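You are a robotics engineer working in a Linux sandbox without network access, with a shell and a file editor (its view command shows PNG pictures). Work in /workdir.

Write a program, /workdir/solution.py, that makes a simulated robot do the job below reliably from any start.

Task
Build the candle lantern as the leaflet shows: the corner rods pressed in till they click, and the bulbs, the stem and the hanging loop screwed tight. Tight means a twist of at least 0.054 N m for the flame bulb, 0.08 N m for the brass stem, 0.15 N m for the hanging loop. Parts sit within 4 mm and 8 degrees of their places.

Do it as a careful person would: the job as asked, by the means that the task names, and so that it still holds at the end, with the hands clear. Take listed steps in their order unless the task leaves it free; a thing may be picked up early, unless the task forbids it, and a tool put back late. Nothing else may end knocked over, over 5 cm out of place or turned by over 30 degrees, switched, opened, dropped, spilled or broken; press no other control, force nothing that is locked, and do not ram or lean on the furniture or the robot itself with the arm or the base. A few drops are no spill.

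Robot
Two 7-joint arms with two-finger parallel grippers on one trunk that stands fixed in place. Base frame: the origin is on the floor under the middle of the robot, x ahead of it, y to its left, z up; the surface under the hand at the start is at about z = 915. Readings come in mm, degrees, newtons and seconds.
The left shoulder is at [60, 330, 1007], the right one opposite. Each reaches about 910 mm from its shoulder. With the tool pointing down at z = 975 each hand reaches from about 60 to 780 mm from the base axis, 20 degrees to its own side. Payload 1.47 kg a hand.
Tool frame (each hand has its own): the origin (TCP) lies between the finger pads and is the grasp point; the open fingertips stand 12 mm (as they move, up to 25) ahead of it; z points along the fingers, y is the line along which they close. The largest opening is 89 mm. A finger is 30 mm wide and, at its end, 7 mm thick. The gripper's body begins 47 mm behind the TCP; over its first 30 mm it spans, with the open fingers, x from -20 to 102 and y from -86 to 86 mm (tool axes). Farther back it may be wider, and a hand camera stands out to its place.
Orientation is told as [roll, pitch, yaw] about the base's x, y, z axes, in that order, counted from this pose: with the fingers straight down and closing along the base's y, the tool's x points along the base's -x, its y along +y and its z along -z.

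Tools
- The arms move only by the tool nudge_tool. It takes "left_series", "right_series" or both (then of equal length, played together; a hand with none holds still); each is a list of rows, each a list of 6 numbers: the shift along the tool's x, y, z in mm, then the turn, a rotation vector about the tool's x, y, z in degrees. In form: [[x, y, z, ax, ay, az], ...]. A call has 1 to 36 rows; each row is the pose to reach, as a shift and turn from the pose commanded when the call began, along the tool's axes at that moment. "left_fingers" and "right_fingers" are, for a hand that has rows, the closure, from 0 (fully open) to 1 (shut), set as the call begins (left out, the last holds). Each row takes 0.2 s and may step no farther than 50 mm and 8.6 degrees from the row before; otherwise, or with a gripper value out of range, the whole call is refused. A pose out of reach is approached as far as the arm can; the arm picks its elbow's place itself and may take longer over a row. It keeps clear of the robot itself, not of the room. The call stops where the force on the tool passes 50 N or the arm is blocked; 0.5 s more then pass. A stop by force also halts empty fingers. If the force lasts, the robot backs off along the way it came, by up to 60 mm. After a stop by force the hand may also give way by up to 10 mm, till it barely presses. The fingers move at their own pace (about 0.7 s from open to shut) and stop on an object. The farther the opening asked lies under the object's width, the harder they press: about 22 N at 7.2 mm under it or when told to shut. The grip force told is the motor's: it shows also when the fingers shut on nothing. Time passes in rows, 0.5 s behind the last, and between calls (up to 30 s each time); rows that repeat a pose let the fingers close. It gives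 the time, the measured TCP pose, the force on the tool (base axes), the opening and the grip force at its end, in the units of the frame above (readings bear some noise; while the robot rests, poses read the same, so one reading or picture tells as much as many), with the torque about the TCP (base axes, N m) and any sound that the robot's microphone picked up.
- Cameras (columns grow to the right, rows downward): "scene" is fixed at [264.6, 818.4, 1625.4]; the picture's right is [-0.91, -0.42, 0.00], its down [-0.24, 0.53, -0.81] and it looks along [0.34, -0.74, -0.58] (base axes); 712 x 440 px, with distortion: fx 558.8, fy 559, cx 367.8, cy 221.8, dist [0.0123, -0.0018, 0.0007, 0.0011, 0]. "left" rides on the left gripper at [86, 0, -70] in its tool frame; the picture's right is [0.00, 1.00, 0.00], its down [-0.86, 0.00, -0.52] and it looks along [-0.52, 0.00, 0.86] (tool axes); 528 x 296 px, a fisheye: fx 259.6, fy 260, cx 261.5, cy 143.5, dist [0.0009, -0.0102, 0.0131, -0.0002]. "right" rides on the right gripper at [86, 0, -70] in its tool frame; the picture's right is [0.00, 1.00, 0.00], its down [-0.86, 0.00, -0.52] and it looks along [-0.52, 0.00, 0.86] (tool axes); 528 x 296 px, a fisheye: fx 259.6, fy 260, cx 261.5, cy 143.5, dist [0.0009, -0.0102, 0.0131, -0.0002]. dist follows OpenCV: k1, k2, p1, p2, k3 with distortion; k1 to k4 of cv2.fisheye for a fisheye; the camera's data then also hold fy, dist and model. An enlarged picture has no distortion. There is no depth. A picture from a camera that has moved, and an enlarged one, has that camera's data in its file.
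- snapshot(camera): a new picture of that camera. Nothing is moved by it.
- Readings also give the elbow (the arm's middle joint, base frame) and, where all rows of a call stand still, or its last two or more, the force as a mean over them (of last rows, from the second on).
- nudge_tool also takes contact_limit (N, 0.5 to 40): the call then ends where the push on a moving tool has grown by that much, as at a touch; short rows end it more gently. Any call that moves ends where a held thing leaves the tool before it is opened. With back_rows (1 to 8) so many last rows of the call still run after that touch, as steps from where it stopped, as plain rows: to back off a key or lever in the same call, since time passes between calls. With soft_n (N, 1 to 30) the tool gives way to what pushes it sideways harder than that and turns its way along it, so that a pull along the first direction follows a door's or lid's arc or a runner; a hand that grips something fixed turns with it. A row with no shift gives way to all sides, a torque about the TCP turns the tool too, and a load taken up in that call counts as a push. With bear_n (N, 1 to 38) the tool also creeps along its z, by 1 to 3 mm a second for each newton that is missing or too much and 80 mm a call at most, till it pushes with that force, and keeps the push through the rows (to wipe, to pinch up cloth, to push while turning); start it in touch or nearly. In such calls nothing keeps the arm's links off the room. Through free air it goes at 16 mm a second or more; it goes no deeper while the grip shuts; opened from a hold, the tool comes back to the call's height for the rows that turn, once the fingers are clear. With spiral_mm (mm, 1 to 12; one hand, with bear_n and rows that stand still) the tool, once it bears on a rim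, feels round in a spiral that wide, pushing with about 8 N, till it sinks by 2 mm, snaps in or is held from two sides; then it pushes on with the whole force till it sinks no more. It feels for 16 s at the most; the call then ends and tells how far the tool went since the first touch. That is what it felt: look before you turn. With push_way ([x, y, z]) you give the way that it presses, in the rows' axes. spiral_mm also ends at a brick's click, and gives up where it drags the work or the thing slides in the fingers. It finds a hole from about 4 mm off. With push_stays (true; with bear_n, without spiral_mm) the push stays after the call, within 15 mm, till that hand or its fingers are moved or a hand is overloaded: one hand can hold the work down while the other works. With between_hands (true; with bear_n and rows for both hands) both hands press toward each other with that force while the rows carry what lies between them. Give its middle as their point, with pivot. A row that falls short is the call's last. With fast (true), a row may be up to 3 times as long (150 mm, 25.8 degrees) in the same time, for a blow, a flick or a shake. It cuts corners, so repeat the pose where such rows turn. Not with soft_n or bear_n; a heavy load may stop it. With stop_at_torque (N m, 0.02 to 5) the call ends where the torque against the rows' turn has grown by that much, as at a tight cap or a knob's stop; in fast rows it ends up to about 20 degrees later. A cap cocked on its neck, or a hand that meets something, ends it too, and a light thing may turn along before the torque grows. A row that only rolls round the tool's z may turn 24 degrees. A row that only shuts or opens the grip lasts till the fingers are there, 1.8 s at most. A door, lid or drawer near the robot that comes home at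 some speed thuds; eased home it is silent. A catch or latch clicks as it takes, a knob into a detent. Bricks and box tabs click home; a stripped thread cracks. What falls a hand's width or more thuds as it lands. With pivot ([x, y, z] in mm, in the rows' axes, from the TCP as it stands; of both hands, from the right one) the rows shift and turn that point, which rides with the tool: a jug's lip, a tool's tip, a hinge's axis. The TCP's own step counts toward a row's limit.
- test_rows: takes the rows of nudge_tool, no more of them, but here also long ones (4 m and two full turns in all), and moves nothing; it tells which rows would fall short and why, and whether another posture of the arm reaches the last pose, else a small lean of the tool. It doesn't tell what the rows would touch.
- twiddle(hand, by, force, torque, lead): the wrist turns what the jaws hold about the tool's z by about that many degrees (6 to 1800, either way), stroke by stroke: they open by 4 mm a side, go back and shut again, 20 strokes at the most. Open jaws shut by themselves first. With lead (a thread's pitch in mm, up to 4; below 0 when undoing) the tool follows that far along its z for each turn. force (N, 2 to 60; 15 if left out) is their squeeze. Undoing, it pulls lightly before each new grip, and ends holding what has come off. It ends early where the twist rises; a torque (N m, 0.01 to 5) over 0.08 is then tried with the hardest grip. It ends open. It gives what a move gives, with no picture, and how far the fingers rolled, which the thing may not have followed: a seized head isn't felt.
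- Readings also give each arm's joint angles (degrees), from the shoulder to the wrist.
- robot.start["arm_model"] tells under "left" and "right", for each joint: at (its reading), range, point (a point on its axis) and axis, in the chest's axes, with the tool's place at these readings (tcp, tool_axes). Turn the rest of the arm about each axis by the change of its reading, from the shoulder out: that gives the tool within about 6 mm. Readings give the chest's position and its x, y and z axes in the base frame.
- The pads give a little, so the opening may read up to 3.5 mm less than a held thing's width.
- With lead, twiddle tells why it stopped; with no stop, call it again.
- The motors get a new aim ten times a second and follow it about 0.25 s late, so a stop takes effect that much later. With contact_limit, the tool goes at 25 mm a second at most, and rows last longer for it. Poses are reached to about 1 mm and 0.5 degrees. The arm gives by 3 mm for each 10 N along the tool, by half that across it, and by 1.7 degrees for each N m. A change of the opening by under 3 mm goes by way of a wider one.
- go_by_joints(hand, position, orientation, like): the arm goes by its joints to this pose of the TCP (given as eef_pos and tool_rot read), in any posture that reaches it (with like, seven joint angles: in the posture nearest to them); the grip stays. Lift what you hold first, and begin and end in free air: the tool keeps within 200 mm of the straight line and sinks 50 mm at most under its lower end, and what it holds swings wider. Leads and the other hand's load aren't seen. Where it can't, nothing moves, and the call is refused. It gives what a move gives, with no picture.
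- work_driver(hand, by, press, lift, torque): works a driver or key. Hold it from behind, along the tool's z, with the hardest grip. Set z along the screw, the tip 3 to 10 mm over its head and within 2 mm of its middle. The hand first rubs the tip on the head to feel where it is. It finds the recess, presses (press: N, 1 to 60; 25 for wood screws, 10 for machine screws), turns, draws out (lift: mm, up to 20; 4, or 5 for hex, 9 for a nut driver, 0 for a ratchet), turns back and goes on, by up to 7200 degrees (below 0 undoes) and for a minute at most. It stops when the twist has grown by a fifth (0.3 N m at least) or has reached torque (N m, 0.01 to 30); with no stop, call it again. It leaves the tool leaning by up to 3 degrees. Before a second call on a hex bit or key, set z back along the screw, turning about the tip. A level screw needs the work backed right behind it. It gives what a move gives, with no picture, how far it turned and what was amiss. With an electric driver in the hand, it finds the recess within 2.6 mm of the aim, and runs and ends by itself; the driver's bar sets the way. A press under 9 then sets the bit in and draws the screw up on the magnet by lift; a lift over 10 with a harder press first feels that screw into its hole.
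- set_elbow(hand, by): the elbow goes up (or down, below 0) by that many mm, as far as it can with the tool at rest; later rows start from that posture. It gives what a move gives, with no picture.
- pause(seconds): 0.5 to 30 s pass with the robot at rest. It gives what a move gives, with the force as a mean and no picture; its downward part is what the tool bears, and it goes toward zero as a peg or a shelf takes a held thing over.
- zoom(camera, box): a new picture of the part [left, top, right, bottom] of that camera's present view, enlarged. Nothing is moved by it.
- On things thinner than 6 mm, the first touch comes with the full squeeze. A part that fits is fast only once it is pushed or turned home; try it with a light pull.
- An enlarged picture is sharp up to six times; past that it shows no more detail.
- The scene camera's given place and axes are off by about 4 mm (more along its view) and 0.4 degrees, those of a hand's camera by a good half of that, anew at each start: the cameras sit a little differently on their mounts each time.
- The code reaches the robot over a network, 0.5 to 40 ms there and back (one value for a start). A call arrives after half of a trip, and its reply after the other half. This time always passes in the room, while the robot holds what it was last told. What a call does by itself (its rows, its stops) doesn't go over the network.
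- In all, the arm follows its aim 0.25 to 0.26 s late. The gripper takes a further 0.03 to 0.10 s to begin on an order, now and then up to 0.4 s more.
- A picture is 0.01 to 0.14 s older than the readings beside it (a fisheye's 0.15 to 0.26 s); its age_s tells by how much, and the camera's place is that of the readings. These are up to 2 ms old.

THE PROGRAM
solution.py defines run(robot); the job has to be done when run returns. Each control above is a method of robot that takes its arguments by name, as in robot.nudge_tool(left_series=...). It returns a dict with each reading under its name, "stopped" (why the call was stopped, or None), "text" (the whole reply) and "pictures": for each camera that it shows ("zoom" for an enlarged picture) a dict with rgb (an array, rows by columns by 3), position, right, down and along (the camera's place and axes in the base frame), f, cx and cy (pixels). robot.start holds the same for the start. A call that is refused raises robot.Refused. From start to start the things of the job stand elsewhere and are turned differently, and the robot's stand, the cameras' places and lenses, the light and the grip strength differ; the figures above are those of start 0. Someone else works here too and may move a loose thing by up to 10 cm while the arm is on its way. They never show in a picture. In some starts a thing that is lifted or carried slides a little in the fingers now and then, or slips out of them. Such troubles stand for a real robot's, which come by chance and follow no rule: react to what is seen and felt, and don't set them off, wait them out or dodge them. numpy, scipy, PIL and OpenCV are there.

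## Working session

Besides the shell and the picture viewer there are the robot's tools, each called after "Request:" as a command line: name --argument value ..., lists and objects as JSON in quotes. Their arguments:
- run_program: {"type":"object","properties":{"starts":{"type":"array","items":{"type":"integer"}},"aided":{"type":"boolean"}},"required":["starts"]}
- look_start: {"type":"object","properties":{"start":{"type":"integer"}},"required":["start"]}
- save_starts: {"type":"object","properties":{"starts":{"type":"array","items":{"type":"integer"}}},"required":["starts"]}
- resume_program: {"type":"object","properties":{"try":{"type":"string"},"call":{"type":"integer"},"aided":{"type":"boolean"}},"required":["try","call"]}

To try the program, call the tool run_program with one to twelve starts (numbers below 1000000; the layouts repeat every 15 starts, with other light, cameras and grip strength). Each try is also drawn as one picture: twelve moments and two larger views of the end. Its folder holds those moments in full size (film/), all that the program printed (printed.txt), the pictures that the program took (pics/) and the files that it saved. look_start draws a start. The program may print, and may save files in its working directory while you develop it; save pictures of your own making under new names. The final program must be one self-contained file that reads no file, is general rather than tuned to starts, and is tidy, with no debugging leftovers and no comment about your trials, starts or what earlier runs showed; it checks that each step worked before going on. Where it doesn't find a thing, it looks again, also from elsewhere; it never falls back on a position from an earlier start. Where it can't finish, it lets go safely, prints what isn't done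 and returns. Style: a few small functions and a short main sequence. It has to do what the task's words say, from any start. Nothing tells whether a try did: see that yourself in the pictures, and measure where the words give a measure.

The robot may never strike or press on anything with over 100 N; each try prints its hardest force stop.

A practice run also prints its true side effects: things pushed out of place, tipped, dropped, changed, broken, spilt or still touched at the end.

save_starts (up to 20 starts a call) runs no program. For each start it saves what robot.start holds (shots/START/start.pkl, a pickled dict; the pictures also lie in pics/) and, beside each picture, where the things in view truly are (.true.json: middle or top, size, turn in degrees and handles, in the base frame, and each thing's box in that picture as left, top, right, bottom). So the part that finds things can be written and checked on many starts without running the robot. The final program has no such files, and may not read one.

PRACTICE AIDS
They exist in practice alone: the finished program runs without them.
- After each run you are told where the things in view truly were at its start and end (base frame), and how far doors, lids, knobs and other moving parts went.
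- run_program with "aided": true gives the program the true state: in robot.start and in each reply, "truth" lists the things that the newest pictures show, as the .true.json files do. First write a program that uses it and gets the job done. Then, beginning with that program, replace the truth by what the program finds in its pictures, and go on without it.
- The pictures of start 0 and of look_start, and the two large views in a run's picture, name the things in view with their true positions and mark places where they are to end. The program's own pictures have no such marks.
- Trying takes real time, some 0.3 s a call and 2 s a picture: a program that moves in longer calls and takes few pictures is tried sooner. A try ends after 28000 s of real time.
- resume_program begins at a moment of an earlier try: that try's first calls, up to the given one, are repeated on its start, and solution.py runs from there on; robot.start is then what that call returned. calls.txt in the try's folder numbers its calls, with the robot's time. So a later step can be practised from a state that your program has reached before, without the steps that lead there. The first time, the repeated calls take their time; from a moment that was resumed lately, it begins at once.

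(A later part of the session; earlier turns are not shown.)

```bash
cd /workdir; cat src/f_find.py; cat src/b_shapes.py
```

```text
# ---------------------------------------------------------------- finding things

AREA = np.array([(270.0, 860.0), (-450.0, 600.0)])
SURVEY = {"left": ((410, 50, 125), (690, 50, 125), (690, 360, 125), (410, 360, 100), (450, 230, 0), (720, 300, 0), (410, 360, -100), (690, 360, -125)),
          "right": ((410, -260, -100), (690, -260, -125), (690, 50, -125), (410, 50, -125), (450, -170, 0), (730, -240, 0), (410, -260, 100), (690, -260, 125))}
SMALL_PARTS = [SPACER, *[SLEEVE] * 4, *[BULB] * 4, ROSETTE, LOOP]
LYING = {SLEEVE: 90, BULB: 96, SPACER: 90, ROD: 90, STEM: 90, LOOP: 103}
SURE = 1.2


def survey(bench):
    """Pictures of the whole table, each place from several sides and from above, and each time from a little elsewhere."""
    turn = (0, -22, 18)[bench.surveys % 3]
    bench.surveys += 1
    return [hand.view((x, y, TABLE + 10), 220, winding + turn, 0 if winding else 30, 440 if winding else 400)
            for hand in bench.hands for x, y, winding in SURVEY[hand.side]]


def resting(shape, tilt):
    """The shape tipped about its x by an angle, at rest on the plane z = 0 with its middle over the origin."""
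    pose = spin(x=tilt) @ shift(z=-shape.middle[2])
    return shift(z=-carry(pose, shape.cloud)[:, 2].min()) @ pose if tilt else np.eye(4)


def stances(shape, tilt, step, within=180):
    """The shape at rest in a tilt, turned about the vertical in steps that move its rim by about two of `step`."""
    period = min(360 if tilt else shape.period, 2 * within)
    count = max(1, int(period * np.radians(shape.radius) / (2.2 * step)))
    return [spin(z=period * (k / count - 0.5)) @ resting(shape, tilt) for k in range(count)]


def confirm(shape, pose, pictures, others, freedom=ON_TABLE):
    """The pose that the pictures agree on, and how well they show the shape there."""
    probes = carry(pose, shape.skin[::8])
    views = [picture for picture in pictures if picture.shows(probes, others).mean() > 0.5]
    if not views:
        return pose, 0.0
    pose = fit(shape, pose, views, freedom, others=others, spans=(6, 4, 2.5, 1.5))[0]
    shares = sorted(fit(shape, pose, [view], (2, 2, 0, 0, 0, 2), others=others, spans=(3, 2, 1.2))[1] for view in views)
    return pose, 0.5 * shares[-1] + 0.5 * sum(shares) / (len(shares) + 0.2)


def find_large(shape, pictures, others, area=AREA, step=6.0, within=180):
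    """The one thing of a large shape, or None."""
    found = scan(shape, stances(shape, 0, step, within), pictures, area, step, others)
    found = [(score, *confirm(shape, pose, pictures, others)) for score, pose in found[:3] if score > 0.7 * found[0][0]]
    score, pose, share = max(found, key=lambda item: item[0] + item[2], default=(0, None, 0))
    log("large", shape.name, round(score, 2), round(share, 2), pose)  #DBG
    return Thing(shape, pose) if score + share > 0.7 else None


def sightings(shape, tilt, pictures, others, area, count):
    """The best places for a shape at rest in one tilt, clear of the other things: (merit, thing). On top of another it is never sure."""
    relief, result, step = Relief(others), [], np.clip(shape.radius / 16, 2.5, 6)
    found = scan(shape, stances(shape, tilt, step), pictures, area, step, others)
    for score, pose in [item for item in found if relief.top(carry(item[1], shape.middle)) < TABLE + shape.radius / 2][:count]:
        pose, share = confirm(shape, pose, pictures, others, (10, 10, 4 * (tilt > 0), 0, 0, 10))
        thing, merit = Thing(shape, pose), score + share - 0.1 * (tilt > 0)
        result.append((min(merit, SURE) if relief.top(thing.middle) > TABLE else merit, thing))
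    return result


def tipped(thing, most):
    """The thing's pose tipped to all sides by up to an angle, or turned if it is lying, with its lowest point kept at its height."""
    step = min(400 / thing.shape.radius, 12)
    angles, axis = step * np.arange(-(most // step), most // step + 1), thing.pose[:3, 2]
    axes = np.array([unit(np.cross(axis, UP)), UP / 2] if thing.lying else np.eye(3)[:2])
    turns = [pair @ axes for pair in itertools.product(angles, angles) if norm(pair) <= most]
    guesses = [Thing(thing.shape, moved(thing.pose, np.r_[0, 0, 0, turn], thing.middle)) for turn in sorted(turns, key=norm)]
    return [shift(z=thing.bottom - guess.bottom) @ guess.pose for guess in guesses]


def find_pose(thing, pictures, others, rise):
    """The pose of a thing that may be tipped and up to `rise` higher than is thought, and how well the pictures show it there."""
    def best_of(groups):
        poses = [snap(shape, group, pictures, np.eye(3), 12.5, 2.5, others) for group in groups if group]
        fits = [fit(shape, pose, pictures, (5,) * 6, others=others, spans=(4, 3, 2.5, 1.6, 1.0, 0.7, 0.5)) for pose in poses]
        return max(fits, key=lambda item: item[1])

    shape, poses, bands = thing.shape, tipped(thing, 36), (slice(1), slice(1, 21), slice(21, 60), slice(60, None))
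    pose, share = best_of([shift(z=height) @ pose for pose in poses[band]] for height in np.arange(8, rise + 8, 20) for band in bands)
    if share < 0.5:
        pose, share = best_of([[turn for near in tipped(Thing(shape, pose), 12) for turn in turns(shape, near, 12, 4)]])
    return pose, share


def overlap(thing, others):
    """The share of a thing that lies inside the others."""
    points = carry(thing.pose, thing.shape.skin - 1.2 * thing.shape.normals)
    return np.any([solid.holds(carry(inv(pose), points)) for shape, pose in others for solid in shape.solids], 0).mean()


def grounded(thing):
    """A measured thing's pose, raised out of the table, and exactly at rest on it if it is nearly so."""
    for tilt in {0, LYING.get(thing.shape, 0)}:
        if thing.bottom < TABLE + 3 and np.radians(abs(lean(thing.pose) - tilt)) * thing.shape.radius < 4.5:
            heading = bearing(thing.pose[:3, 2]) + 90 if tilt else bearing(thing.pose[:3, 0])
            return frame((*thing.middle[:2], TABLE), heading * UP) @ resting(thing.shape, tilt)
    return shift(z=max(TABLE - thing.bottom, 0)) @ thing.pose


def inspect(bench, thing, others, rise=None):
    """Looks at a thing from two sides and from close by, and measures its pose; tells whether it is really there.
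    It may be up to `rise` higher than is thought, or else as high as the others may prop it up."""
    rise = rise or np.clip(Relief(others).top(carry(thing.pose, thing.shape.cloud)) - TABLE, 20, max(thing.shape.radius, 20))
    hand, middle = bench.nearest(thing.middle), thing.middle + rise / 2 * UP
    pictures = [hand.view(middle, thing.shape.radius + 20 + rise / 2, winding, 0, 200) for winding in (55, -55)]
    pose, share = find_pose(thing, pictures, others, rise)
    log("inspect", thing.shape.name, thing.pose, rise, pose, round(share, 2), show=(pictures[1], [(thing.shape, pose)]))  #DBG
    seen, faint = Thing(thing.shape, pose), thing.shape is TOP or (thing.shape is LOOP and thing.lying)
    thing.pose = grounded(seen)
    return share > (0.48 if faint else 0.55) and seen.bottom > TABLE - 6 and overlap(thing, others) < 0.25


def choose(seen, wanted, accept):
    """The best of the sightings that are accepted: no two in one place, and of each shape at most as many as `wanted` lists."""
    chosen, wanted = [], list(wanted)
    for merit, thing in sorted(seen, key=lambda item: -item[0]):
        if thing.shape in wanted and all(norm(thing.middle - other.middle) > 20 for other in chosen) and accept(merit, thing):
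            wanted.remove(thing.shape)
            chosen.append(thing)
    return chosen


def find_small(bench, wanted, pictures, others, area=AREA):
    """Loose parts on the table, standing or lying."""
    seen = [item for shape in set(wanted) for item in sightings(shape, 0, pictures, others, area, wanted.count(shape) + 4)]
    sure = choose(seen, wanted, lambda merit, _: merit > SURE)
    for shape in set(wanted) & set(LYING):
        if missing := wanted.count(shape) - sum(thing.shape is shape for thing in sure):
            seen += sightings(shape, LYING[shape], pictures, others, area, missing + 5)
    log("small", [(thing.shape.name, round(merit, 2), *thing.middle[:2].round(), round(lean(thing.pose))) for merit, thing in sorted(seen, key=lambda item: -item[0]) if merit > 0.7][:14])  #DBG
    return choose(seen, wanted, lambda merit, thing: (merit > SURE and not thing.lying) or (merit > 0.7 and inspect(bench, thing, others)))


def search(bench, thing):
    """Finds a thing that is not where it was, first round that place and then on the whole table; tells whether it did."""
    def find(pictures, area):
        if shape is BASE:
            return find_large(shape, pictures, others, area)
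        seen = [item for tilt in {0, LYING.get(shape, 0)} for item in sightings(shape, tilt, pictures, others, area, 4)]
        log("seen", [(round(merit, 2), *thing.middle[:2].round(), round(lean(thing.pose))) for merit, thing in seen])  #DBG
        return next(iter(choose(seen, [shape], lambda merit, candidate: merit > 0.55 and inspect(bench, candidate, others))), None)

    shape, place = thing.shape, np.r_[thing.middle[:2], TABLE + 10]
    others = [other for other in bench.besides(thing) if other.root is not thing]
    near = [bench.nearest(place).view(place, 140 + shape.radius, winding, 0, 380) for winding in (110, 0, -110)]
    found = find(near, place[:2, None] + (-130, 130)) or find(survey(bench), AREA)
    if found:
        alike = [found.pose @ spin(z=turn) for turn in range(0, 360, shape.period or 360)]
        thing.pose = max(alike, key=lambda pose: pose[:3, 0] @ thing.pose[:3, 0])
    return bool(found)


def recover(bench, thing):
    """Looks for a missing thing. A small one that is not found is struck off the stock."""
    if not search(bench, thing) and thing.shape in SMALL_PARTS:
        bench.loose.remove(thing)


def supply(bench, shape):
    """The loose parts of a shape; where none is known, the table is searched for one."""
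    if not bench.stock(shape):
        bench.loose += find_small(bench, [shape], survey(bench), bench.things)
    if not bench.stock(shape):
        raise Trouble(f"no {shape.name} was found")
    return bench.stock(shape)


def calibrate(hand):
    """Measures, on the open fingertips, how the hand's camera sits on its mount."""
    for winding in (None, 60, -60):
        if winding:
            hand.view(hand.shoulder * (0, 0.4, 0) + (450, 0, TABLE), 100, winding, 0, 400)
        tool, picture = hand.pose, hand.look(hand.pose[:3, 3], 70)
        picture.blockers = []
        seen = snap(Fingertips, [tool], [picture], tool[:3, :3].T, 7.7, 0.7)
        seen, share = fit(Fingertips, seen, [picture], (3, 3, 3, 0.1, 0.1, 0.1), tool[:3, :3], tool[:3, 3], spans=(1.6, 1, 0.7, 0.5))
        log("mount", hand.side, twist(inv(tool) @ seen), round(share, 2))  #DBG
        if share > 0.8:
            hand.camera = inv(seen) @ picture.pose
            return
    raise Trouble(f"the {hand.side} camera could not be calibrated")


def find_large_things(bench, pictures):
    """Finds the leaflet, the racks and the large parts."""
    wide = [hand.view((830, 130, TABLE + 90), 420, winding, -15, 520) for hand, winding in zip(bench.hands[::-1], (-140, 140))]
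    found = [find_large(LEAFLET, wide, [], ((680, 940), (-150, 450)), 8, 30)]
    for shape, within in ((BASE, 180), (FULL_RACK, 40), (CROSS, 180), (TOP, 180), (BULB_RACK, 40)):
        found.append(find_large(shape, pictures, [thing for thing in found if thing], within=within))
    if None in found[:5]:
        raise Trouble("the leaflet, the rod rack and the large parts were not all found")
    leaflet, base, rack, cross, top, bulb_rack = found
    fence = Thing(FENCE, shift(0, max(cross.middle[1], top.middle[1]) + 170, TABLE))
    bench.fixtures = [leaflet, Thing(LEAFLET_STAND, leaflet.pose), fence, Thing(ROD_RACK, rack.pose), *[bulb_rack] * bool(bulb_rack)]
    bench.loose = [base, cross, top, *[Thing(shape, rack.pose @ hole) for shape, hole in zip([ROD] * 4 + [STEM], ROD_HOLES)]]


def take_stock(bench):
    """Calibrates both cameras and finds everything on the table."""
    for hand in bench.hands:
        calibrate(hand)
    pictures = survey(bench)
    find_large_things(bench, pictures)
    bench.loose += find_small(bench, SMALL_PARTS, pictures, bench.things)


# ---------------------------------------------------------------- shapes

PALE, GREY, YELLOW, TAN = range(4)


class Solid:
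    """A closed (radius, height) profile swept round z: as a circle, or as a rectangle with these half sides."""
    GRAIN = 4

    def __init__(self, profile, colour, place=np.eye(4), sides=None):
        self.profile, self.colour, self.place, self.sides = np.array(profile, float), colour, place, sides
        angles = np.radians(np.arange(0, 360, 10))
        ring = np.array([(1, 1), (-1, 1), (-1, -1), (1, -1)]) * sides if sides else np.c_[np.cos(angles), np.sin(angles)]
        radius, height = self.profile.T
        corner = np.dstack([radius[:, None, None] * ring, np.repeat(height[:, None], len(ring), 1)])
        corner = carry(place, corner)
        above, beside = np.roll(corner, -1, 0), np.roll(corner, -1, 1)
        across = np.c_[np.roll(ring, -1, 0) - ring, np.zeros(len(ring))] @ place[:3, :3].T
        normal = unit(np.cross(across, above - corner))
        real = np.maximum(radius, np.roll(radius, -1)) > 0
        self.edges = np.concatenate([np.stack([corner, beside, normal, np.roll(normal, 1, 0)], 2)[radius > 0],
                                     np.stack([corner, above, normal, np.roll(normal, 1, 1)], 2)[real]]).reshape(-1, 4, 3)
        self.faces = np.stack([corner, beside, above, np.roll(above, -1, 1), normal], 2)[real].reshape(-1, 5, 3)
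        self.floor = height.min()
        section = np.zeros((int(np.ptp(height) * self.GRAIN) + 5, int(radius.max() * self.GRAIN) + 3), np.uint8)
        cv2.fillPoly(section, [np.rint((self.profile - (0, self.floor)) * self.GRAIN + (0, 2)).astype(np.int32)], 1)
        self.section = cv2.erode(section, np.ones((5, 5), np.uint8)) > 0

    def at(self, pose):
        return Solid(self.profile, self.colour, pose @ self.place, self.sides)

    def holds(self, points):
        x, y, z = np.moveaxis(carry(inv(self.place), points), -1, 0)
        radius = np.maximum(abs(x) / self.sides[0], abs(y) / self.sides[1]) if self.sides else np.sqrt(x * x + y * y)
        rows, columns = self.section.shape
        return self.section[np.clip((z - self.floor) * self.GRAIN + 2.5, 0, rows - 1).astype(int),
                            np.minimum(radius * self.GRAIN + 0.5, columns - 1).astype(int)]


class Shape:
    """A thing made of solids. It looks the same after a turn of `period` about its z (0: after any turn)."""

    def __init__(self, name, solids, period=0):
        self.name, self.solids, self.period = name, solids, period
        self.edges = np.concatenate([solid.edges for solid in solids])
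        self.sharp = (self.edges[:, 2] * self.edges[:, 3]).sum(1) < 0.75
        self.low, self.high = self.edges[:, 0].min(0), self.edges[:, 0].max(0)
        self.middle, self.radius = (self.low + self.high) / 2, norm(self.high - self.low) / 2
        faces = np.concatenate([solid.faces for solid in solids])
        area = norm(np.cross(faces[:, 3] - faces[:, 0], faces[:, 2] - faces[:, 1]), axis=1) / 2
        count = int(np.clip(area.sum() / 25, 150, 1500))
        pick = np.searchsorted(np.cumsum(area), (np.arange(count) + 0.5) * area.sum() / count)
        u, v = (np.arange(count)[:, None] * (0.7549, 0.5698) % 1).T[..., None]
        a, b, c, d, self.normals = faces[pick].transpose(1, 0, 2)
        self.skin = (a * (1 - u) + b * u) * (1 - v) + (c * (1 - u) + d * u) * v
        self.cloud = np.concatenate([self.skin, self.edges[::3, 0]])
        self.colours = np.concatenate([[solid.colour] * len(solid.faces) for solid in solids])[pick]

    def hides(self, points, eye):
        """Which points (own frame) this shape hides from the eye."""
        rays = unit(eye - points)
        with np.errstate(divide="ignore", invalid="ignore"):
            walls = np.array([(self.low - points) / rays, (self.high - points) / rays])
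        near, far = np.maximum(np.nanmax(walls.min(0), 1), 0.8), np.nanmin(walls.max(0), 1)
        hidden, meets = np.zeros(len(points), bool), far > near
        if meets.any():
            steps = np.linspace(0, 1, int(np.clip((far - near)[meets].max() / 1.5, 4, 48)))
            depth = near[meets, None] + (far - near)[meets, None] * steps
            samples = points[meets, None] + rays[meets, None] * depth[..., None]
            hidden[meets] = np.any([solid.holds(samples).any(1) for solid in self.solids], 0)
        return hidden

    def outline(self, pose, eye, count):
        """Points on the edges that the eye sees, with the edges' directions (base frame)."""
        eye = carry(inv(pose), eye)
        start, end, left, right = self.edges.transpose(1, 0, 2)
        sight = unit(eye - start)
        front = np.array([(left * sight).sum(1) > 0, (right * sight).sum(1) > 0])
        shown = (front[0] != front[1]) | (self.sharp & front.any(0))
        start, along = start[shown], (end - start)[shown]
        lengths = norm(np.cross(along, sight[shown]), axis=1) + 1e-6
        marks = (np.arange(count) + 0.5) * lengths.sum() / count
        pick = np.searchsorted(np.cumsum(lengths), marks)
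        points = start[pick] + along[pick] * (1 - (np.cumsum(lengths)[pick] - marks) / lengths[pick])[:, None]
        seen = ~self.hides(points, eye)
        return carry(pose, points[seen]), unit(along[pick][seen]) @ pose[:3, :3].T

    def face(self, eye, count):
        """Points on the surface that the eye sees, with their colour classes (own frame)."""
        pick = np.flatnonzero((self.normals * unit(eye - self.skin)).sum(1) > 0.4)
        pick = pick[::max(1, len(pick) // count)]
        pick = pick[~self.hides(self.skin[pick], eye)]
        return self.skin[pick], self.colours[pick]


def tube(outer, bottom, top, inner=0.0):
    return [(inner, bottom), (outer, bottom), (outer, top), (inner, top)]


def turned(*outline):
    return [(0, outline[0][1]), *outline, (0, outline[-1][1])]


def block(low, high, colour=GREY, place=np.eye(4)):
    middle, half = np.add(low, high) / 2, np.subtract(high, low) / 2
    size = half[:2].min()
    return Solid(tube(size, low[2], high[2]), colour, place @ shift(*middle[:2]), tuple(half[:2] / size))


def wire(start, end, radius, colour):
    along = np.subtract(end, start, dtype=float)
    turn = unit(np.cross(UP, along)) * np.degrees(np.arccos(unit(along)[2]))
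    return Solid(tube(radius, 0, norm(along)), colour, frame(start, turn))


def fourfold(*solids):
    return [solid.at(spin(z=90 * k)) for k in range(4) for solid in solids]


SQUARE = (1, 1)
CORNERS = [spin(z=90 * k) @ shift(66, 66) for k in range(4)]
SOCKETS = [spin(z=90 * k) @ shift(46) for k in range(4)]
ROD_HOLES = [shift(0, 100 - 50 * k, 7.5) for k in range(5)]
ARCH = [(9, 9, 50), (28, 28, 46), (46, 46, 36), (57, 57, 23), (59, 59, 12)]

BASE = Shape("base", [
    Solid(tube(75.9, 2, 9.3), GREY, sides=SQUARE), Solid(tube(69.5, 8, 15.8, 62.6), GREY, sides=SQUARE),
    Solid(turned((6, 8), (6, 51.4), (4, 56)), GREY, sides=SQUARE), Solid(turned((3.9, 55), (3.9, 69.5), (2.7, 71)), GREY),
    *fourfold(Solid(tube(9.45, 8, 31, 5.3), GREY, CORNERS[0]))], 90)
SPACER = Shape("spacer", [Solid(tube(14.95, 0, 22, 9.1), YELLOW)])
CROSS = Shape("cross", [
    Solid(tube(12.8, 0, 28.1, 6.4), YELLOW, sides=SQUARE),
    *fourfold(Solid(tube(14.65, 13.1, 15.1), YELLOW, SOCKETS[0]), Solid(tube(7.75, 15, 60.2, 5.75), GREY, SOCKETS[0]),
              wire((12, 0, 11.8), (34, 0, 5.5), 2.7, YELLOW))], 90)
SLEEVE = Shape("sleeve", [Solid(tube(10.95, 0, 44, 8.5), PALE)])
BULB = Shape("bulb", [
    Solid(turned((2.5, 0), (4.8, 1.9), (4.8, 11.5)), GREY),
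    Solid(turned((7.25, 10.6), (10.2, 15.5), (11.5, 21), (11.95, 28), (11.35, 34), (9.1, 42), (5.2, 51), (1.5, 57.9)), PALE)])
ROD = Shape("rod", [
    Solid(turned((3, 0), (4.45, 1.9), (4.45, 17)), GREY), Solid(tube(5.9, 16, 151), GREY),
    Solid(turned((3.95, 150), (3.95, 157), (1.1, 163)), YELLOW)])
STEM = Shape("stem", [
    Solid(turned((6.4, 0), (6.9, 0.6), (6.9, 142.1), (3.5, 144.6)), YELLOW), Solid(turned((2.9, 143), (2.9, 182.4), (2, 184)), GREY)])
TOP = Shape("top frame", [
    Solid(tube(70, 1.7, 10.7, 62.2), GREY, sides=SQUARE), Solid(tube(13.95, 40.5, 60.2, 3.6), GREY),
    *fourfold(Solid(tube(9.45, 0, 14, 4.45), GREY, CORNERS[0]), *[wire(a, b, 3, GREY) for a, b in zip(ARCH, ARCH[1:])])], 90)
ROSETTE = Shape("rosette", [Solid(tube(17.4, 0, 8, 3.6), YELLOW)])
LOOP = Shape("loop", [
    Solid(turned((10.9, 0), (10.9, 12.3), (5, 16)), GREY),
    Solid([(13.85 + 3.1 * np.cos(a), 3.1 * np.sin(a)) for a in np.radians(np.arange(0, 360, 30))], GREY, frame((0, 0, 31.1), (90, 0, 0)))], 180)
ROD_RACK = Shape("rod rack", [block((-32, -130, 0), (32, 130, 38), TAN)], 180)
FULL_RACK = Shape("full rod rack", [*ROD_RACK.solids, *[solid.at(hole) for part, hole in zip([ROD] * 4 + [STEM], ROD_HOLES)
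                                                        for solid in part.solids]], 360)
BULB_RACK = Shape("bulb rack", [block((-27, -98, 0), (27, 98, 19), TAN), *[Solid(tube(6.3, 19, 19.5), GREY, shift(0, 75 - 50 * k)) for k in range(4)]], 180)
LEAFLET = Shape("leaflet", [block((0, -210, 0), (4, 210, 300), PALE, shift(z=3) @ spin(y=28))], 360)
LEAFLET_STAND = Shape("leaflet's stand", [block((0, -215, 0), (230, 215, 25))])
FENCE = Shape("far end of the table, with the kitchen things", [block((280, 0, 0), (900, 60, 230))])
```

```bash
cd /workdir; cat exp/loop.py exp/joints.py exp/drop.py; cat mock.py mock3.py; diff -r src_031 src | head -250
```

```text
EXP=dict(trial=0,seed=0,force=None,top=None)
_ways,_line_up,_lower=ways_to_hold,line_up,lower
def ways_to_hold(thing):
    w=list(_ways(thing))
    if EXP['force'] and thing.shape is BULB: w=[x for x in w if abs(x[1]) in EXP['force']] or w
    return w
def release(hand):
    load,hand.load=hand.load,None;w=hand.grasp.width
    hand.grip(w+(24 if load.shape is LOOP else 6));hand.bench.call('pause',seconds=1.5)
    log('TESTDROP',load.shape.name,hand.pose@load.pose)
    hand.load=load;hand.grip(max(w-10,0))
def line_up(hand,host,seats,entry,hover):
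    if hand.load.shape is LOOP and hand.grasp is GRASPS[LOOP] and EXP['trial']<3:
        EXP['trial']+=1;r=np.random.default_rng(EXP['seed']+EXP['trial'])
        p=hand.pose@hand.load.pose;a=r.choice([-48,48])
        goal=moved(hand.pose,np.r_[0,0,TABLE+28-p[2,3],a*unit(hand.pose[:3,0]*(1,1,0))],p[:3,3])
        rel=Relief(hand.bench.things)
        if rel.gap(hand.bulk(goal,30))<9 or hand.slack(goal)<5: goal=moved(hand.pose,np.r_[0,0,TABLE+28-p[2,3],-a*unit(hand.pose[:3,0]*(1,1,0))],p[:3,3])
        hand.slide(goal);release(hand)
    r=_line_up(hand,host,seats,entry,hover)
    if hand.load.shape is TOP and EXP['top']:
        dx,EXP['top']=EXP['top'],None
        hand.slide(shift(*dx)@hand.aim);release(hand)
    return r
def run(robot):
    bench=Bench(robot);EXP['seed']=int(abs(robot.start['left_eef_pos'][0])*10)
    try:
        persist(bench,take_stock);persist(bench,place_base);persist(bench,make_room)
        carry_out(bench,CANDLE_STEPS[:2])
        lying=[t for t in bench.stock(BULB) if t.lying]
        if lying:
            EXP['force']=(120,135);persist(bench,relocate,lying[0],bench.lantern[0].middle);EXP['force']=None
            persist(bench,advance,CANDLE_STEPS[3])
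        if EXP['seed']%2:
            EXP['force']=(55,);persist(bench,advance,CANDLE_STEPS[3]);EXP['force']=None
        elif not lying: EXP['top']=[(9,6,-10),(0,14,-5),(-22,10,0)][EXP['seed']%3]
        for t in list(bench.loose):
            if t.shape in (BULB,SLEEVE) and norm(t.middle-bench.stock(LOOP)[0].middle)<130: persist(bench,relocate,t,bench.stock(LOOP)[0].middle)
        persist(bench,make_room)
        carry_out(bench,CAGE_STEPS+CROWN_STEPS[:1])
        while EXP['trial']<2:
            thing=persist(bench,add_part,CROWN_STEPS[1]);log('LOOP PLACED')
            hand=persist(bench,come_over,thing,46,40);hand.grip(0);log('regrip',hand.opening)
            bench.lantern.remove(thing);free=Thing(LOOP,thing.pose)
            hand.load,hand.grasp,hand.origin=Thing(LOOP,inv(hand.pose)@thing.pose),GRASPS[LOOP],free
            hand.lift(40);c=bench.lantern[0].middle;aim=np.array([(400,-120,TABLE),(430,330,TABLE),(380,280,TABLE)][(EXP['seed']+EXP['trial'])%3])
            site=next(free_sites(Thing(LOOP,frame(aim)),bench.things,lambda p:3*max(230-norm((p-c)[:2]),0)+.5*norm(p-aim),30,45))
            set_down(hand,site@spin(z=EXP['seed']%180))
        carry_out(bench,CROWN_STEPS)
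        print('done')
    except Trouble as trouble: print('gave up',trouble)
    persist(bench,retire)


def run(robot):
    bench=Bench(robot);h=bench.hands[0];bench.fixtures=[Thing(Shape('x',[block((250,-500,0),(900,600,60))]),shift(z=TABLE))];bench.clear_for(h)
    def show(t): print(t,h.read('joint angles').round().astype(int).tolist(),h.pose[:3,3].round(1),h.read('elbow').round(),round(bench.reading['time'],1))
    def reset(goal=None):
        p=h.pose if goal is None else goal;_,az,w=h.bearings(p)
        rot=Rotation.from_matrix(p[:3,:3]*(-1,1,-1)).as_euler('xyz',degrees=True)
        try:
            r=h.act('go_by_joints',position=p[:3,3].tolist(),orientation=rot.tolist(),like=[-az,0,0,100,0,90,w])
            print('   ',[l for l in r['text'].split('\n') if not l.startswith(('left_','right_','chest','time'))],twist(inv(p)@h.pose).round(1))
        except Trouble as e: print('    refused',e)
        show('    ->')
    def go(p): 
        s=h.follow(paced(h.aim,[h.leaned(q) for q in h.between(h.aim,p)])+[h.leaned(p)]*2);show(f'go {s}')
    go(aimed((393,135,1217),-80));go(aimed((393,135,1217),60));reset()
    go(aimed((505,-173,1250),-43));reset()
    go(aimed((530,400,1150),-100));go(aimed((440,40,1180),-135));reset()
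    go(aimed((530,400,1150),100));reset()
    go(aimed((330,230,1100),100));go(aimed((330,230,1100),-120));reset()
    go(aimed((690,50,1200),100));reset()
    def P(p,r):
        q=frame(p);q[:3,:3]=Rotation.from_euler('xyz',r,degrees=True).as_matrix()*(-1,1,-1);return q
    for k in range(3):
        go(P((530,410,1060),(0,-13,-82)));go(P((500,122,1205),(78,89.7,-129)));go(aimed((500,122,1205),-20-10*k,80));go(aimed((500,122,1205),-90,70));go(P((530,410,1060),(0,-13,-82)))
        if h.read('joint angles')[5]<0:
            reset()
            if h.read('joint angles')[5]<0: reset(aimed(h.shoulder+(230,150,250),30))
            if h.read('joint angles')[5]<0: reset(aimed(h.shoulder+(450,150,300),30,40))
            if h.read('joint angles')[5]<0: break
        else:
            go(aimed((480,200,1205),-17,88));go(aimed((480,200,1205),70,60));go(aimed((530,400,1100),70));
            if h.read('joint angles')[5]<0:
                reset()
                if h.read('joint angles')[5]<0: reset(aimed(h.shoulder+(230,150,250),30))
                if h.read('joint angles')[5]<0: reset(aimed(h.shoulder+(450,150,300),30,40))
                if h.read('joint angles')[5]<0: break


PLANS={(624,222):dict(spacer='lift',rod=.5,rosette='hover'),
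 (579,-24):dict(spacer=.8,stem=.5),
 (625,37):dict(sleeve=.5,bulb=.5,rosette=.5,top='lift'),
 (455,135):dict(cross=.4,top=.4),
 (514,94):dict(cross=.7,top=.7),
 (521,26):dict(spacer=.9,stem='lift',rod='lift',loop='lift'),
 (550,71):dict(rod=.8,stem=.85),
 (522,114):dict.fromkeys('cross top'.split(),.8)}
PLAN={}
def drop(hand,mode):
    key=hand.load.shape.name.split()[0]
    if PLAN.get(key)!=mode: return
    del PLAN[key];load,hand.load=hand.load,None;w=GRASPS[load.shape].width
    hand.grip(w+6);hand.bench.call('pause',seconds=1.5)
    r=hand.bench.robot.snapshot(camera=hand.side)
    log('TESTDROP',key,mode,hand.pose@load.pose,[(t['centre'],t['tilt']) for t in r.get('truth',[]) if key in t['name']])
    hand.load=load;hand.grip(max(w-10,0))
_line_up,_lower,_run=line_up,lower,run
def line_up(hand,host,seats,entry,hover):
    drop(hand,'lift')
    part=PLAN.get(hand.load.shape.name.split()[0])
    if isinstance(part,float):
        p=hand.pose@hand.load.pose;d=((host.pose@seats[0])-p)[:3,3]*part
        hand.travel(hand.leaned(shift(d[0],d[1],max(35,(host.pose@seats[0])[2,3]+entry+25-p[2,3]))@hand.pose));drop(hand,part)
    r=_line_up(hand,host,seats,entry,hover);drop(hand,'hover');return r
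def lower(hand,goal,entry,feel):
    if PLAN.get(hand.load.shape.name.split()[0])=='entry':
        hand.settle(shift(z=entry+8)@goal,5);drop(hand,'entry')
    return _lower(hand,goal,entry,feel)
def run(robot):
    c=[t for t in robot.start['truth'] if t['name'].endswith('base')][0]['centre']
    PLAN.update(PLANS[min(PLANS,key=lambda k:norm(np.subtract(k,c[:2])))]);log('PLAN',PLAN);_run(robot)
import sys,pickle,time,json,glob,os
import numpy as np
import solution as S
from solution import *
import dbg
OUT=[]
def log(*a,**k):
    if a[0] in('plan','TROUBLE','room','set down','tight') and a[0] in SHOW: OUT.append(' '.join(dbg.fmt(x) for x in a))
SHOW=('plan','TROUBLE','room','set down')
S.log=log;S.trace=lambda *a:None
class Robot:
    class Refused(Exception):pass
    def __init__(s,n):
        s.start=pickle.load(open(f'shots/{n}/start.pkl','rb'));s.r=dict(s.start);s.b=None;s.n=0
    def nudge_tool(s,**k):
        side='left' if 'left_series' in k else 'right';h=s.b.hands[side=='right'];rows=k[side+'_series'];assert 0<len(rows)<=36
        prev=np.eye(4)
        for r in rows:
            p=frame(r[:3],r[3:]);d=twist(inv(prev)@p);prev=p
            assert norm(d[:3])<=50 and (norm(d[3:])<=8.6 or (norm(d[3:5])<.1 and norm(d[3:])<24)),(d,)
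        p=h.pose@p;stop=None
        if 'contact_limit' in k: p=shift(z={'gauge':9,'lower':4}.get(sys._getframe(5).f_code.co_name,2))@p
        if h.slack(p)<-3: OUT.append(f'REACH {h.slack(p):.0f} {side} {dbg.fmt(p)} '+'<'.join(sys._getframe(i).f_code.co_name for i in range(3,7)))
        s.r[side+'_eef_pos']=p[:3,3];s.r[side+'_tool_rot']=Rotation.from_matrix(p[:3,:3]*(-1,1,-1)).as_euler('xyz',degrees=True);s.r[side+'_joint angles']=[0]*7
        if side+'_fingers' in k:
            o=np.interp(k[side+'_fingers'],(0,.4,.65,.85,1),(89,52.7,31.2,12.7,0));f=sys._getframe(4).f_code.co_name if len(rows)==2 else ''
            g=sys._getframe(4).f_locals
            if f=='close_on': s.r[side+'_opening']=g['grasp'].width;s.r[side+'_grip_force']=22
            else: s.r[side+'_opening']=max(o,6);s.r[side+'_grip_force']=0
        if 'stop_at_torque' in k:
            s.n+=1;stop='torque' if s.n>8 else None
        s.r['stopped']=stop;s.r['text']='heard: snap';return s.r
    def zoom(s,**k): return dict(s.r,pictures={'zoom':dict(s.start['pictures']['left'],rgb=np.zeros((4,4,3)))})
    def twiddle(s,**k): return dict(s.r,text=f"fingers rolled: {k['by']-200}\nstopped: the twist at the wrist rose to the torque asked for")
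    def pause(s,**k): return dict(s.r,left_moment=[0,0,.3],right_moment=[0,0,.3])
S.fit=lambda shape,pose,*a,**k:(pose,.9);S.pin_down=S.fit;S.snap=lambda shape,poses,*a,**k:poses[0]
SH={v.name:v for v in vars(S).values() if isinstance(v,Shape)}
def stock(bench):
    bench.robot.b=bench;h=open(f'runs/{RUN}/zooms.pkl','rb')
    while len((z:=pickle.load(h))[7])<23: pass
    T=[Thing(SH[n],p) for n,p in z[7]];bench.fixtures=[t for t in T if t.shape not in GRASPS];bench.loose=[t for t in T if t.shape in GRASPS]
S.take_stock=stock
for RUN in sys.argv[1:]:
    N=int(RUN.split('start')[1]);OUT.clear();t=time.time();run(Robot(N%15));print('==',N,round(time.time()-t),'s')
    print('; '.join(o.replace('plan ','').split(' <')[0] if o.startswith('plan') else o for o in OUT if not o.startswith('room')))
# real layouts, straight to the last step, with the loop lying in some direction near its place
exec(open('mock2.py').read().split("def one(")[0])
_add,_advance=S.add_part,S.advance
def one(k):
    def stock(bench):
        bench.robot.b=bench;T=[Thing(SH[a],p) for a,p in L[k]];bench.fixtures=[t for t in T if t.shape not in GRASPS];bench.loose=[t for t in T if t.shape in GRASPS]
    b=Bench(Robot(k));stock(b);S.place_base(b);S.make_room(b)
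    for st in CANDLE_STEPS+CAGE_STEPS+CROWN_STEPS[:1]:
        if st is CAGE_STEPS[0]: S.make_room(b)
        for seat in st.seats:
            h=b.built(st.host)[0];t=Thing(st.shape,h.pose@seat,h);t.tight=True;b.lantern.append(t)
            if b.stock(st.shape): b.loose.remove(b.stock(st.shape)[0])
    loop=b.stock(LOOP)[0];p0=loop.middle;out=[]
    for a in range(0,360,60):
        d=a+10*k;loop=Thing(LOOP,frame((p0[0]+30*np.cos(np.radians(d)),p0[1]+30*np.sin(np.radians(d)),TABLE),(0,0,d+90))@resting(LOOP,103));b.loose=[loop];OUT.clear()
        b.lantern=[t for t in b.lantern if t.shape is not LOOP]
        try: S.add_part(b,CROWN_STEPS[1]);r='ok'
        except Trouble as e: r=str(e)
        for h in b.hands: h.load=None
        out.append(f"  {loop.middle[:2].round() if 0 else ''}{d%360} {r} "+'; '.join(o.replace('plan loop','').split(' <')[0] for o in OUT if not o.startswith('room')))
    return f'== {k} loop {p0[:2].round()} base {b.lantern[0].middle[:2].round()}\n'+'\n'.join(out)
for k in sys.argv[1:]: print(one(int(k)),flush=True)
diff -r src_031/e_hand.py src/e_hand.py
18,19c18,19
<     """An arm with its gripper and its camera. `load` is the thing it holds, with its pose in the tool frame, `origin` that thing
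<     where it was taken, and `seats` where it may go. `aim` is where the tool has been told to be, which it reaches with some scatter."""
---
>     """An arm with its gripper and its camera. `load` is the thing it holds by `grasp`, with its pose in the tool frame, `origin` that
>     thing where it was taken, and `seats` where it may go. `aim` is where the tool has been told to be, which it reaches with some scatter."""
24c24
<         self.aim, self.load, self.origin, self.seats = self.pose, None, None, []
---
>         self.aim, self.load, self.grasp, self.origin, self.seats = self.pose, None, None, None, []
44c44
<         return bool(self.load) and (self.read("grip_force") < 5 or self.opening < GRASPS[self.load.shape].width - 5)
---
>         return bool(self.load) and (self.read("grip_force") < 5 or self.opening < self.grasp.width - 5)
diff -r src_031/f_find.py src/f_find.py
9c9
< LYING = {SLEEVE: 90, BULB: 96, SPACER: 90, ROD: 90, STEM: 90}
---
> LYING = {SLEEVE: 90, BULB: 96, SPACER: 90, ROD: 90, STEM: 90, LOOP: 103}
22,23c22,23
<     """The shape tipped by an angle, at rest on the plane z = 0 with its middle over the origin."""
<     pose = spin(y=tilt) @ shift(z=-shape.middle[2])
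---
>     """The shape tipped about its x by an angle, at rest on the plane z = 0 with its middle over the origin."""
>     pose = spin(x=tilt) @ shift(z=-shape.middle[2])
94a95,103
> def grounded(thing):
>     """A measured thing's pose, raised out of the table, and exactly at rest on it if it is nearly so."""
>     for tilt in {0, LYING.get(thing.shape, 0)}:
>         if thing.bottom < TABLE + 3 and np.radians(abs(lean(thing.pose) - tilt)) * thing.shape.radius < 4.5:
>             heading = bearing(thing.pose[:3, 2]) + 90 if tilt else bearing(thing.pose[:3, 0])
>             return frame((*thing.middle[:2], TABLE), heading * UP) @ resting(thing.shape, tilt)
>     return shift(z=max(TABLE - thing.bottom, 0)) @ thing.pose
> 
> 
103,107c112,114
<     thing.pose = pose
<     if lean(pose) < 3 and pose[2, 3] < TABLE + 3:
<         thing.pose = frame((*pose[:2, 3], TABLE), bearing(pose[:3, 0]) * UP)
<     thing.pose = shift(z=max(TABLE - thing.bottom, 0)) @ thing.pose
<     return share > (0.48 if thing.shape is TOP else 0.55) and overlap(thing, others) < 0.25
---
>     seen, faint = Thing(thing.shape, pose), thing.shape is TOP or (thing.shape is LOOP and thing.lying)
>     thing.pose = grounded(seen)
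>     return share > (0.48 if faint else 0.55) and seen.bottom > TABLE - 6 and overlap(thing, others) < 0.25
diff -r src_031/h_pick.py src/h_pick.py
18a19
> ACROSS_RING = Grasp(33.5, 31, 8, 1.0)
23a25,28
> def grasp_for(thing):
>     return ACROSS_RING if thing.shape is LOOP and thing.lying else GRASPS[thing.shape]
> 
> 
29,30c34,35
<     grasp, tip = GRASPS[thing.shape], fingertip(GRASPS[thing.shape].width)
<     pose = aimed((0, 0, grasp.waist), heading, tilt)
---
>     grasp = grasp_for(thing)
>     pose, tip = aimed((0, 0, grasp.waist), heading, tilt), fingertip(grasp.width)
38,40c43,45
<         return itertools.product(range(0, 360, thing.shape.period or 15), (0, 6, -6, 12, -12, 20, -20, 28, -28, 36, -36, 45))
<     upward = bearing(thing.pose[2, :2])
<     return [(upward + turn, sign * tilt) for turn, sign in ((0, -1), (180, 1)) for tilt in (40, 50, 60, 75, 90)]
---
>         return itertools.product(range(0, 360, thing.shape.period or 15), (0, 6, -6, 12, -12, 20, -20, 28, -28, 36, -36, 45, 55))
>     upward, tilts = bearing(thing.pose[2, :2]), [tilt for tilt in (40, 50, 60, 75, 90, 105, 120, 135) if tilt > lean(thing.pose) - 58]
>     return [(upward + turn, sign * tilt) for turn, sign in ((0, -1), (180, 1)) for tilt in tilts]
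56,59c61,65
< def best_seating(hand, shape, grip, seats, lift, reliefs):
<     """The handiest tool pose that puts a held shape on one of the seats, in any turn that fits: (ease, pose, seat's number)."""
<     goals = [(seat @ spin(z=turn) @ inv(grip), number) for number, seat in enumerate(seats) for turn in range(0, 360, shape.period or 15)]
<     return max(((ease(hand, goal, GRASPS[shape].width + 10, lift, *reliefs), goal, number) for goal, number in goals), key=lambda item: item[0])
---
> def best_seating(hand, load, grasp, seats, lift, reliefs):
>     """The handiest tool pose that puts a load on one of the seats, in any turn that fits: (ease, pose, seat's number)."""
>     angles = range(0, 360, load.shape.period or 15)
>     goals = [(seat @ spin(z=angle) @ inv(load.pose), number) for number, seat in enumerate(seats) for angle in angles]
>     return max(((ease(hand, goal, grasp.width + 10, lift, *reliefs), goal, number) for goal, number in goals), key=lambda item: item[0])
66c72
<         grasp, others = GRASPS[thing.shape], obstacles or bench.besides(thing)
---
>         grasp, others = grasp_for(thing), obstacles or bench.besides(thing)
73c79
<                 placing[way] = best_seating(hand, thing.shape, inv(pose) @ thing.pose, seats, lift, at_seat)[0]
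---
>                 placing[way] = best_seating(hand, Thing(thing.shape, inv(pose) @ thing.pose), grasp, seats, lift, at_seat)[0]
75c81
<                 merit = 40 - 100 / (2 + taking) - 60 / (2 + placing[way]) - abs(tilt) / 6 - 2 * bool(tilt)
---
>                 merit = 40 - 100 / (2 + taking) - 60 / (2 + placing[way]) - min(abs(tilt), 80 + abs(tilt) / 9) / 6 - 2 * bool(tilt)
96c102
<     grasp = GRASPS[thing.shape]
---
>     grasp = grasp_for(thing)
113c119
<     grasp = GRASPS[thing.shape]
---
>     grasp = grasp_for(thing)
131c137
<     hand.load, hand.origin, hand.seats = Thing(thing.shape, grip), thing, seats
---
>     hand.load, hand.grasp, hand.origin, hand.seats = Thing(thing.shape, grip), grasp, thing, seats
140,141c146,147
<     The camera sees the loop edge-on and cannot tell a slide from a shift across, so the loop is taken to slide only;
<     its sides, which look like the pads beside them, are left out."""
---
>     Held by its flat sides, the loop is seen edge-on, where a slide and a shift across look alike, so it is taken to slide only;
>     these sides, which look like the pads beside them, are left out."""
148,149c154,155
<     axis, waist = held[:3, 2], carry(held, (0, 0, GRASPS[shape].waist))
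<     shifts, pads = (False, [(gripper(4), hand.pose)]) if shape is LOOP else (True, [])
---
>     axis, waist = held[:3, 2], carry(held, (0, 0, hand.grasp.waist))
>     shifts, pads = (False, [(gripper(4), hand.pose)]) if hand.grasp is GRASPS[LOOP] else (True, [])
156c162
<         log(" slid?", round(share, 2), round(slid[1], 2), np.r_[axes.T @ (carry(pose, (0, 0, GRASPS[shape].waist)) - waist), axes.T @ twist(pose @ inv(held))[3:]])  #DBG
---
>         log(" slid?", round(share, 2), round(slid[1], 2), np.r_[axes.T @ (carry(pose, (0, 0, hand.grasp.waist)) - waist), axes.T @ twist(pose @ inv(held))[3:]])  #DBG
158c164
<     log("load", shape.name, np.r_[axes.T @ (carry(pose, (0, 0, GRASPS[shape].waist)) - waist), axes.T @ twist(pose @ inv(held))[3:]], round(share, 2), pose, show=(pictures[0], [(shape, pose)]))  #DBG
---
>     log("load", shape.name, np.r_[axes.T @ (carry(pose, (0, 0, hand.grasp.waist)) - waist), axes.T @ twist(pose @ inv(held))[3:]], round(share, 2), pose, show=(pictures[0], [(shape, pose)]))  #DBG
193c199
<     comfort, goal, number = best_seating(hand, shape, hand.load.pose, [host.pose @ seat for seat in seats], entry + 8, reliefs)
---
>     comfort, goal, number = best_seating(hand, hand.load, hand.grasp, [host.pose @ seat for seat in seats], entry + 8, reliefs)
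262,263c268,269
<     width, hand.load = GRASPS[hand.load.shape].width, None
<     hand.grip(width + 10)
---
>     hand.load = None
>     hand.grip(hand.grasp.width + 10)
270c276
<     comfort, goal, _ = best_seating(hand, thing.shape, hand.load.pose, [pose], 45, [Relief(bench.things)])
---
>     comfort, goal, _ = best_seating(hand, hand.load, hand.grasp, [pose], 45, [Relief(bench.things)])
diff -r src_031/i_steps.py src/i_steps.py
131,133c131,133
< def free_sites(bench, thing, cost, gap, step):
<     """The thing's pose, as it stands or lies, at the places where it keeps a gap from all others: cheapest first, turned in steps."""
<     relief, cloud = Relief(bench.besides(thing)), carry(thing.pose, thing.shape.cloud)
---
> def free_sites(thing, others, cost, gap, step):
>     """The thing's pose, as it stands or lies, at the places where it keeps a gap from the others: cheapest first, turned in steps."""
>     relief, cloud = Relief(others), carry(thing.pose, thing.shape.cloud)
152,153c152,153
< def place_base(bench):
<     """Sets the base where an upright hand can reach the top of the finished lantern."""
---
> def relocate(bench, thing, centre, merit=lambda site: 30, least=0, enough=20):
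>     """Moves a part to a place near the shoulders and away from the lantern's centre, if one has more than the least merit."""
155,169c155
<         left, right = spans(bench, place)
<         return 3 * max(min(left, right) - 520, 0) + max(right - 560, 0) + 0.5 * max(left - 560, 0)
< 
<     base = bench.stock(BASE)[0]
<     if min(spans(bench, base.pose[:3, 3])) > 530:
<         move(bench, base, next(free_sites(bench, base, cost, 12, 9)))
<     base.pose = frame((*base.pose[:2, 3], TABLE), bearing(base.pose[:3, 0]) * UP)
<     bench.loose.remove(base)
<     bench.lantern.append(base)
< 
< 
< def relocate(bench, thing, merit, least, enough):
<     """Moves a part to a place near the shoulders and away from the lantern, if one has more than the least merit."""
<     def cost(place):
<         return 3 * max(240 - norm(place - bench.lantern[0].middle), 0) + max(min(spans(bench, place)) - 480, 0)
---
>         return 3 * max(240 - norm((place - centre)[:2]), 0) + max(min(spans(bench, place)) - 480, 0)
172c158
<     for site in free_sites(bench, thing, cost, 30, 45):
---
>     for site in free_sites(thing, bench.besides(thing), cost, 30, 45):
182a169,190
> def place_base(bench):
>     """Sets the base where an upright hand can reach the top of the finished lantern. If no such place is free, one is cleared."""
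>     def cost(place):
>         left, right = spans(bench, place)
>         return 3 * max(min(left, right) - 520, 0) + max(right - 560, 0) + 0.5 * max(left - 560, 0)
> 
>     def best_site(*ignored):
>         return next(free_sites(base, bench.besides(base, *ignored), cost, 12, 9))
> 
>     base, small = bench.stock(BASE)[0], [thing for thing in bench.loose if thing.shape in SMALL_PARTS]
>     if min(spans(bench, base.middle)) > 530:
>         if min(spans(bench, best_site()[:3, 3])) > 545:
>             site = best_site(*small)
>             for thing in small:
>                 if Relief([thing]).gap(carry(shift(z=3) @ site, BASE.cloud)) < 12:
>                     relocate(bench, thing, site[:3, 3])
>         move(bench, base, best_site())
>     base.pose = frame((*base.pose[:2, 3], TABLE), bearing(base.pose[:3, 0]) * UP)
>     bench.loose.remove(base)
>     bench.lantern.append(base)
> 
> 
193c201
<             relocate(bench, other, lambda site: 30, 0, 20)
---
>             relocate(bench, other, bench.lantern[0].middle)
205c213
<         relocate(bench, thing, merit, now, enough)
---
>         relocate(bench, thing, host.middle, merit, now, enough)
251c259,261
<     return [seat for seat in step.seats if all(norm((seat - thing.seat)[:2, 3]) > 10 for thing in bench.built(step.shape))]
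---
>     """The seats of a step that hold no part yet. The loop may start its thread in any turn."""
>     seats = [seat for seat in step.seats if all(norm((seat - thing.seat)[:2, 3]) > 10 for thing in bench.built(step.shape))]
>     return [seat @ spin(z=angle) for seat in seats for angle in range(0, 180, 20 if step.shape is LOOP else 180)]
```

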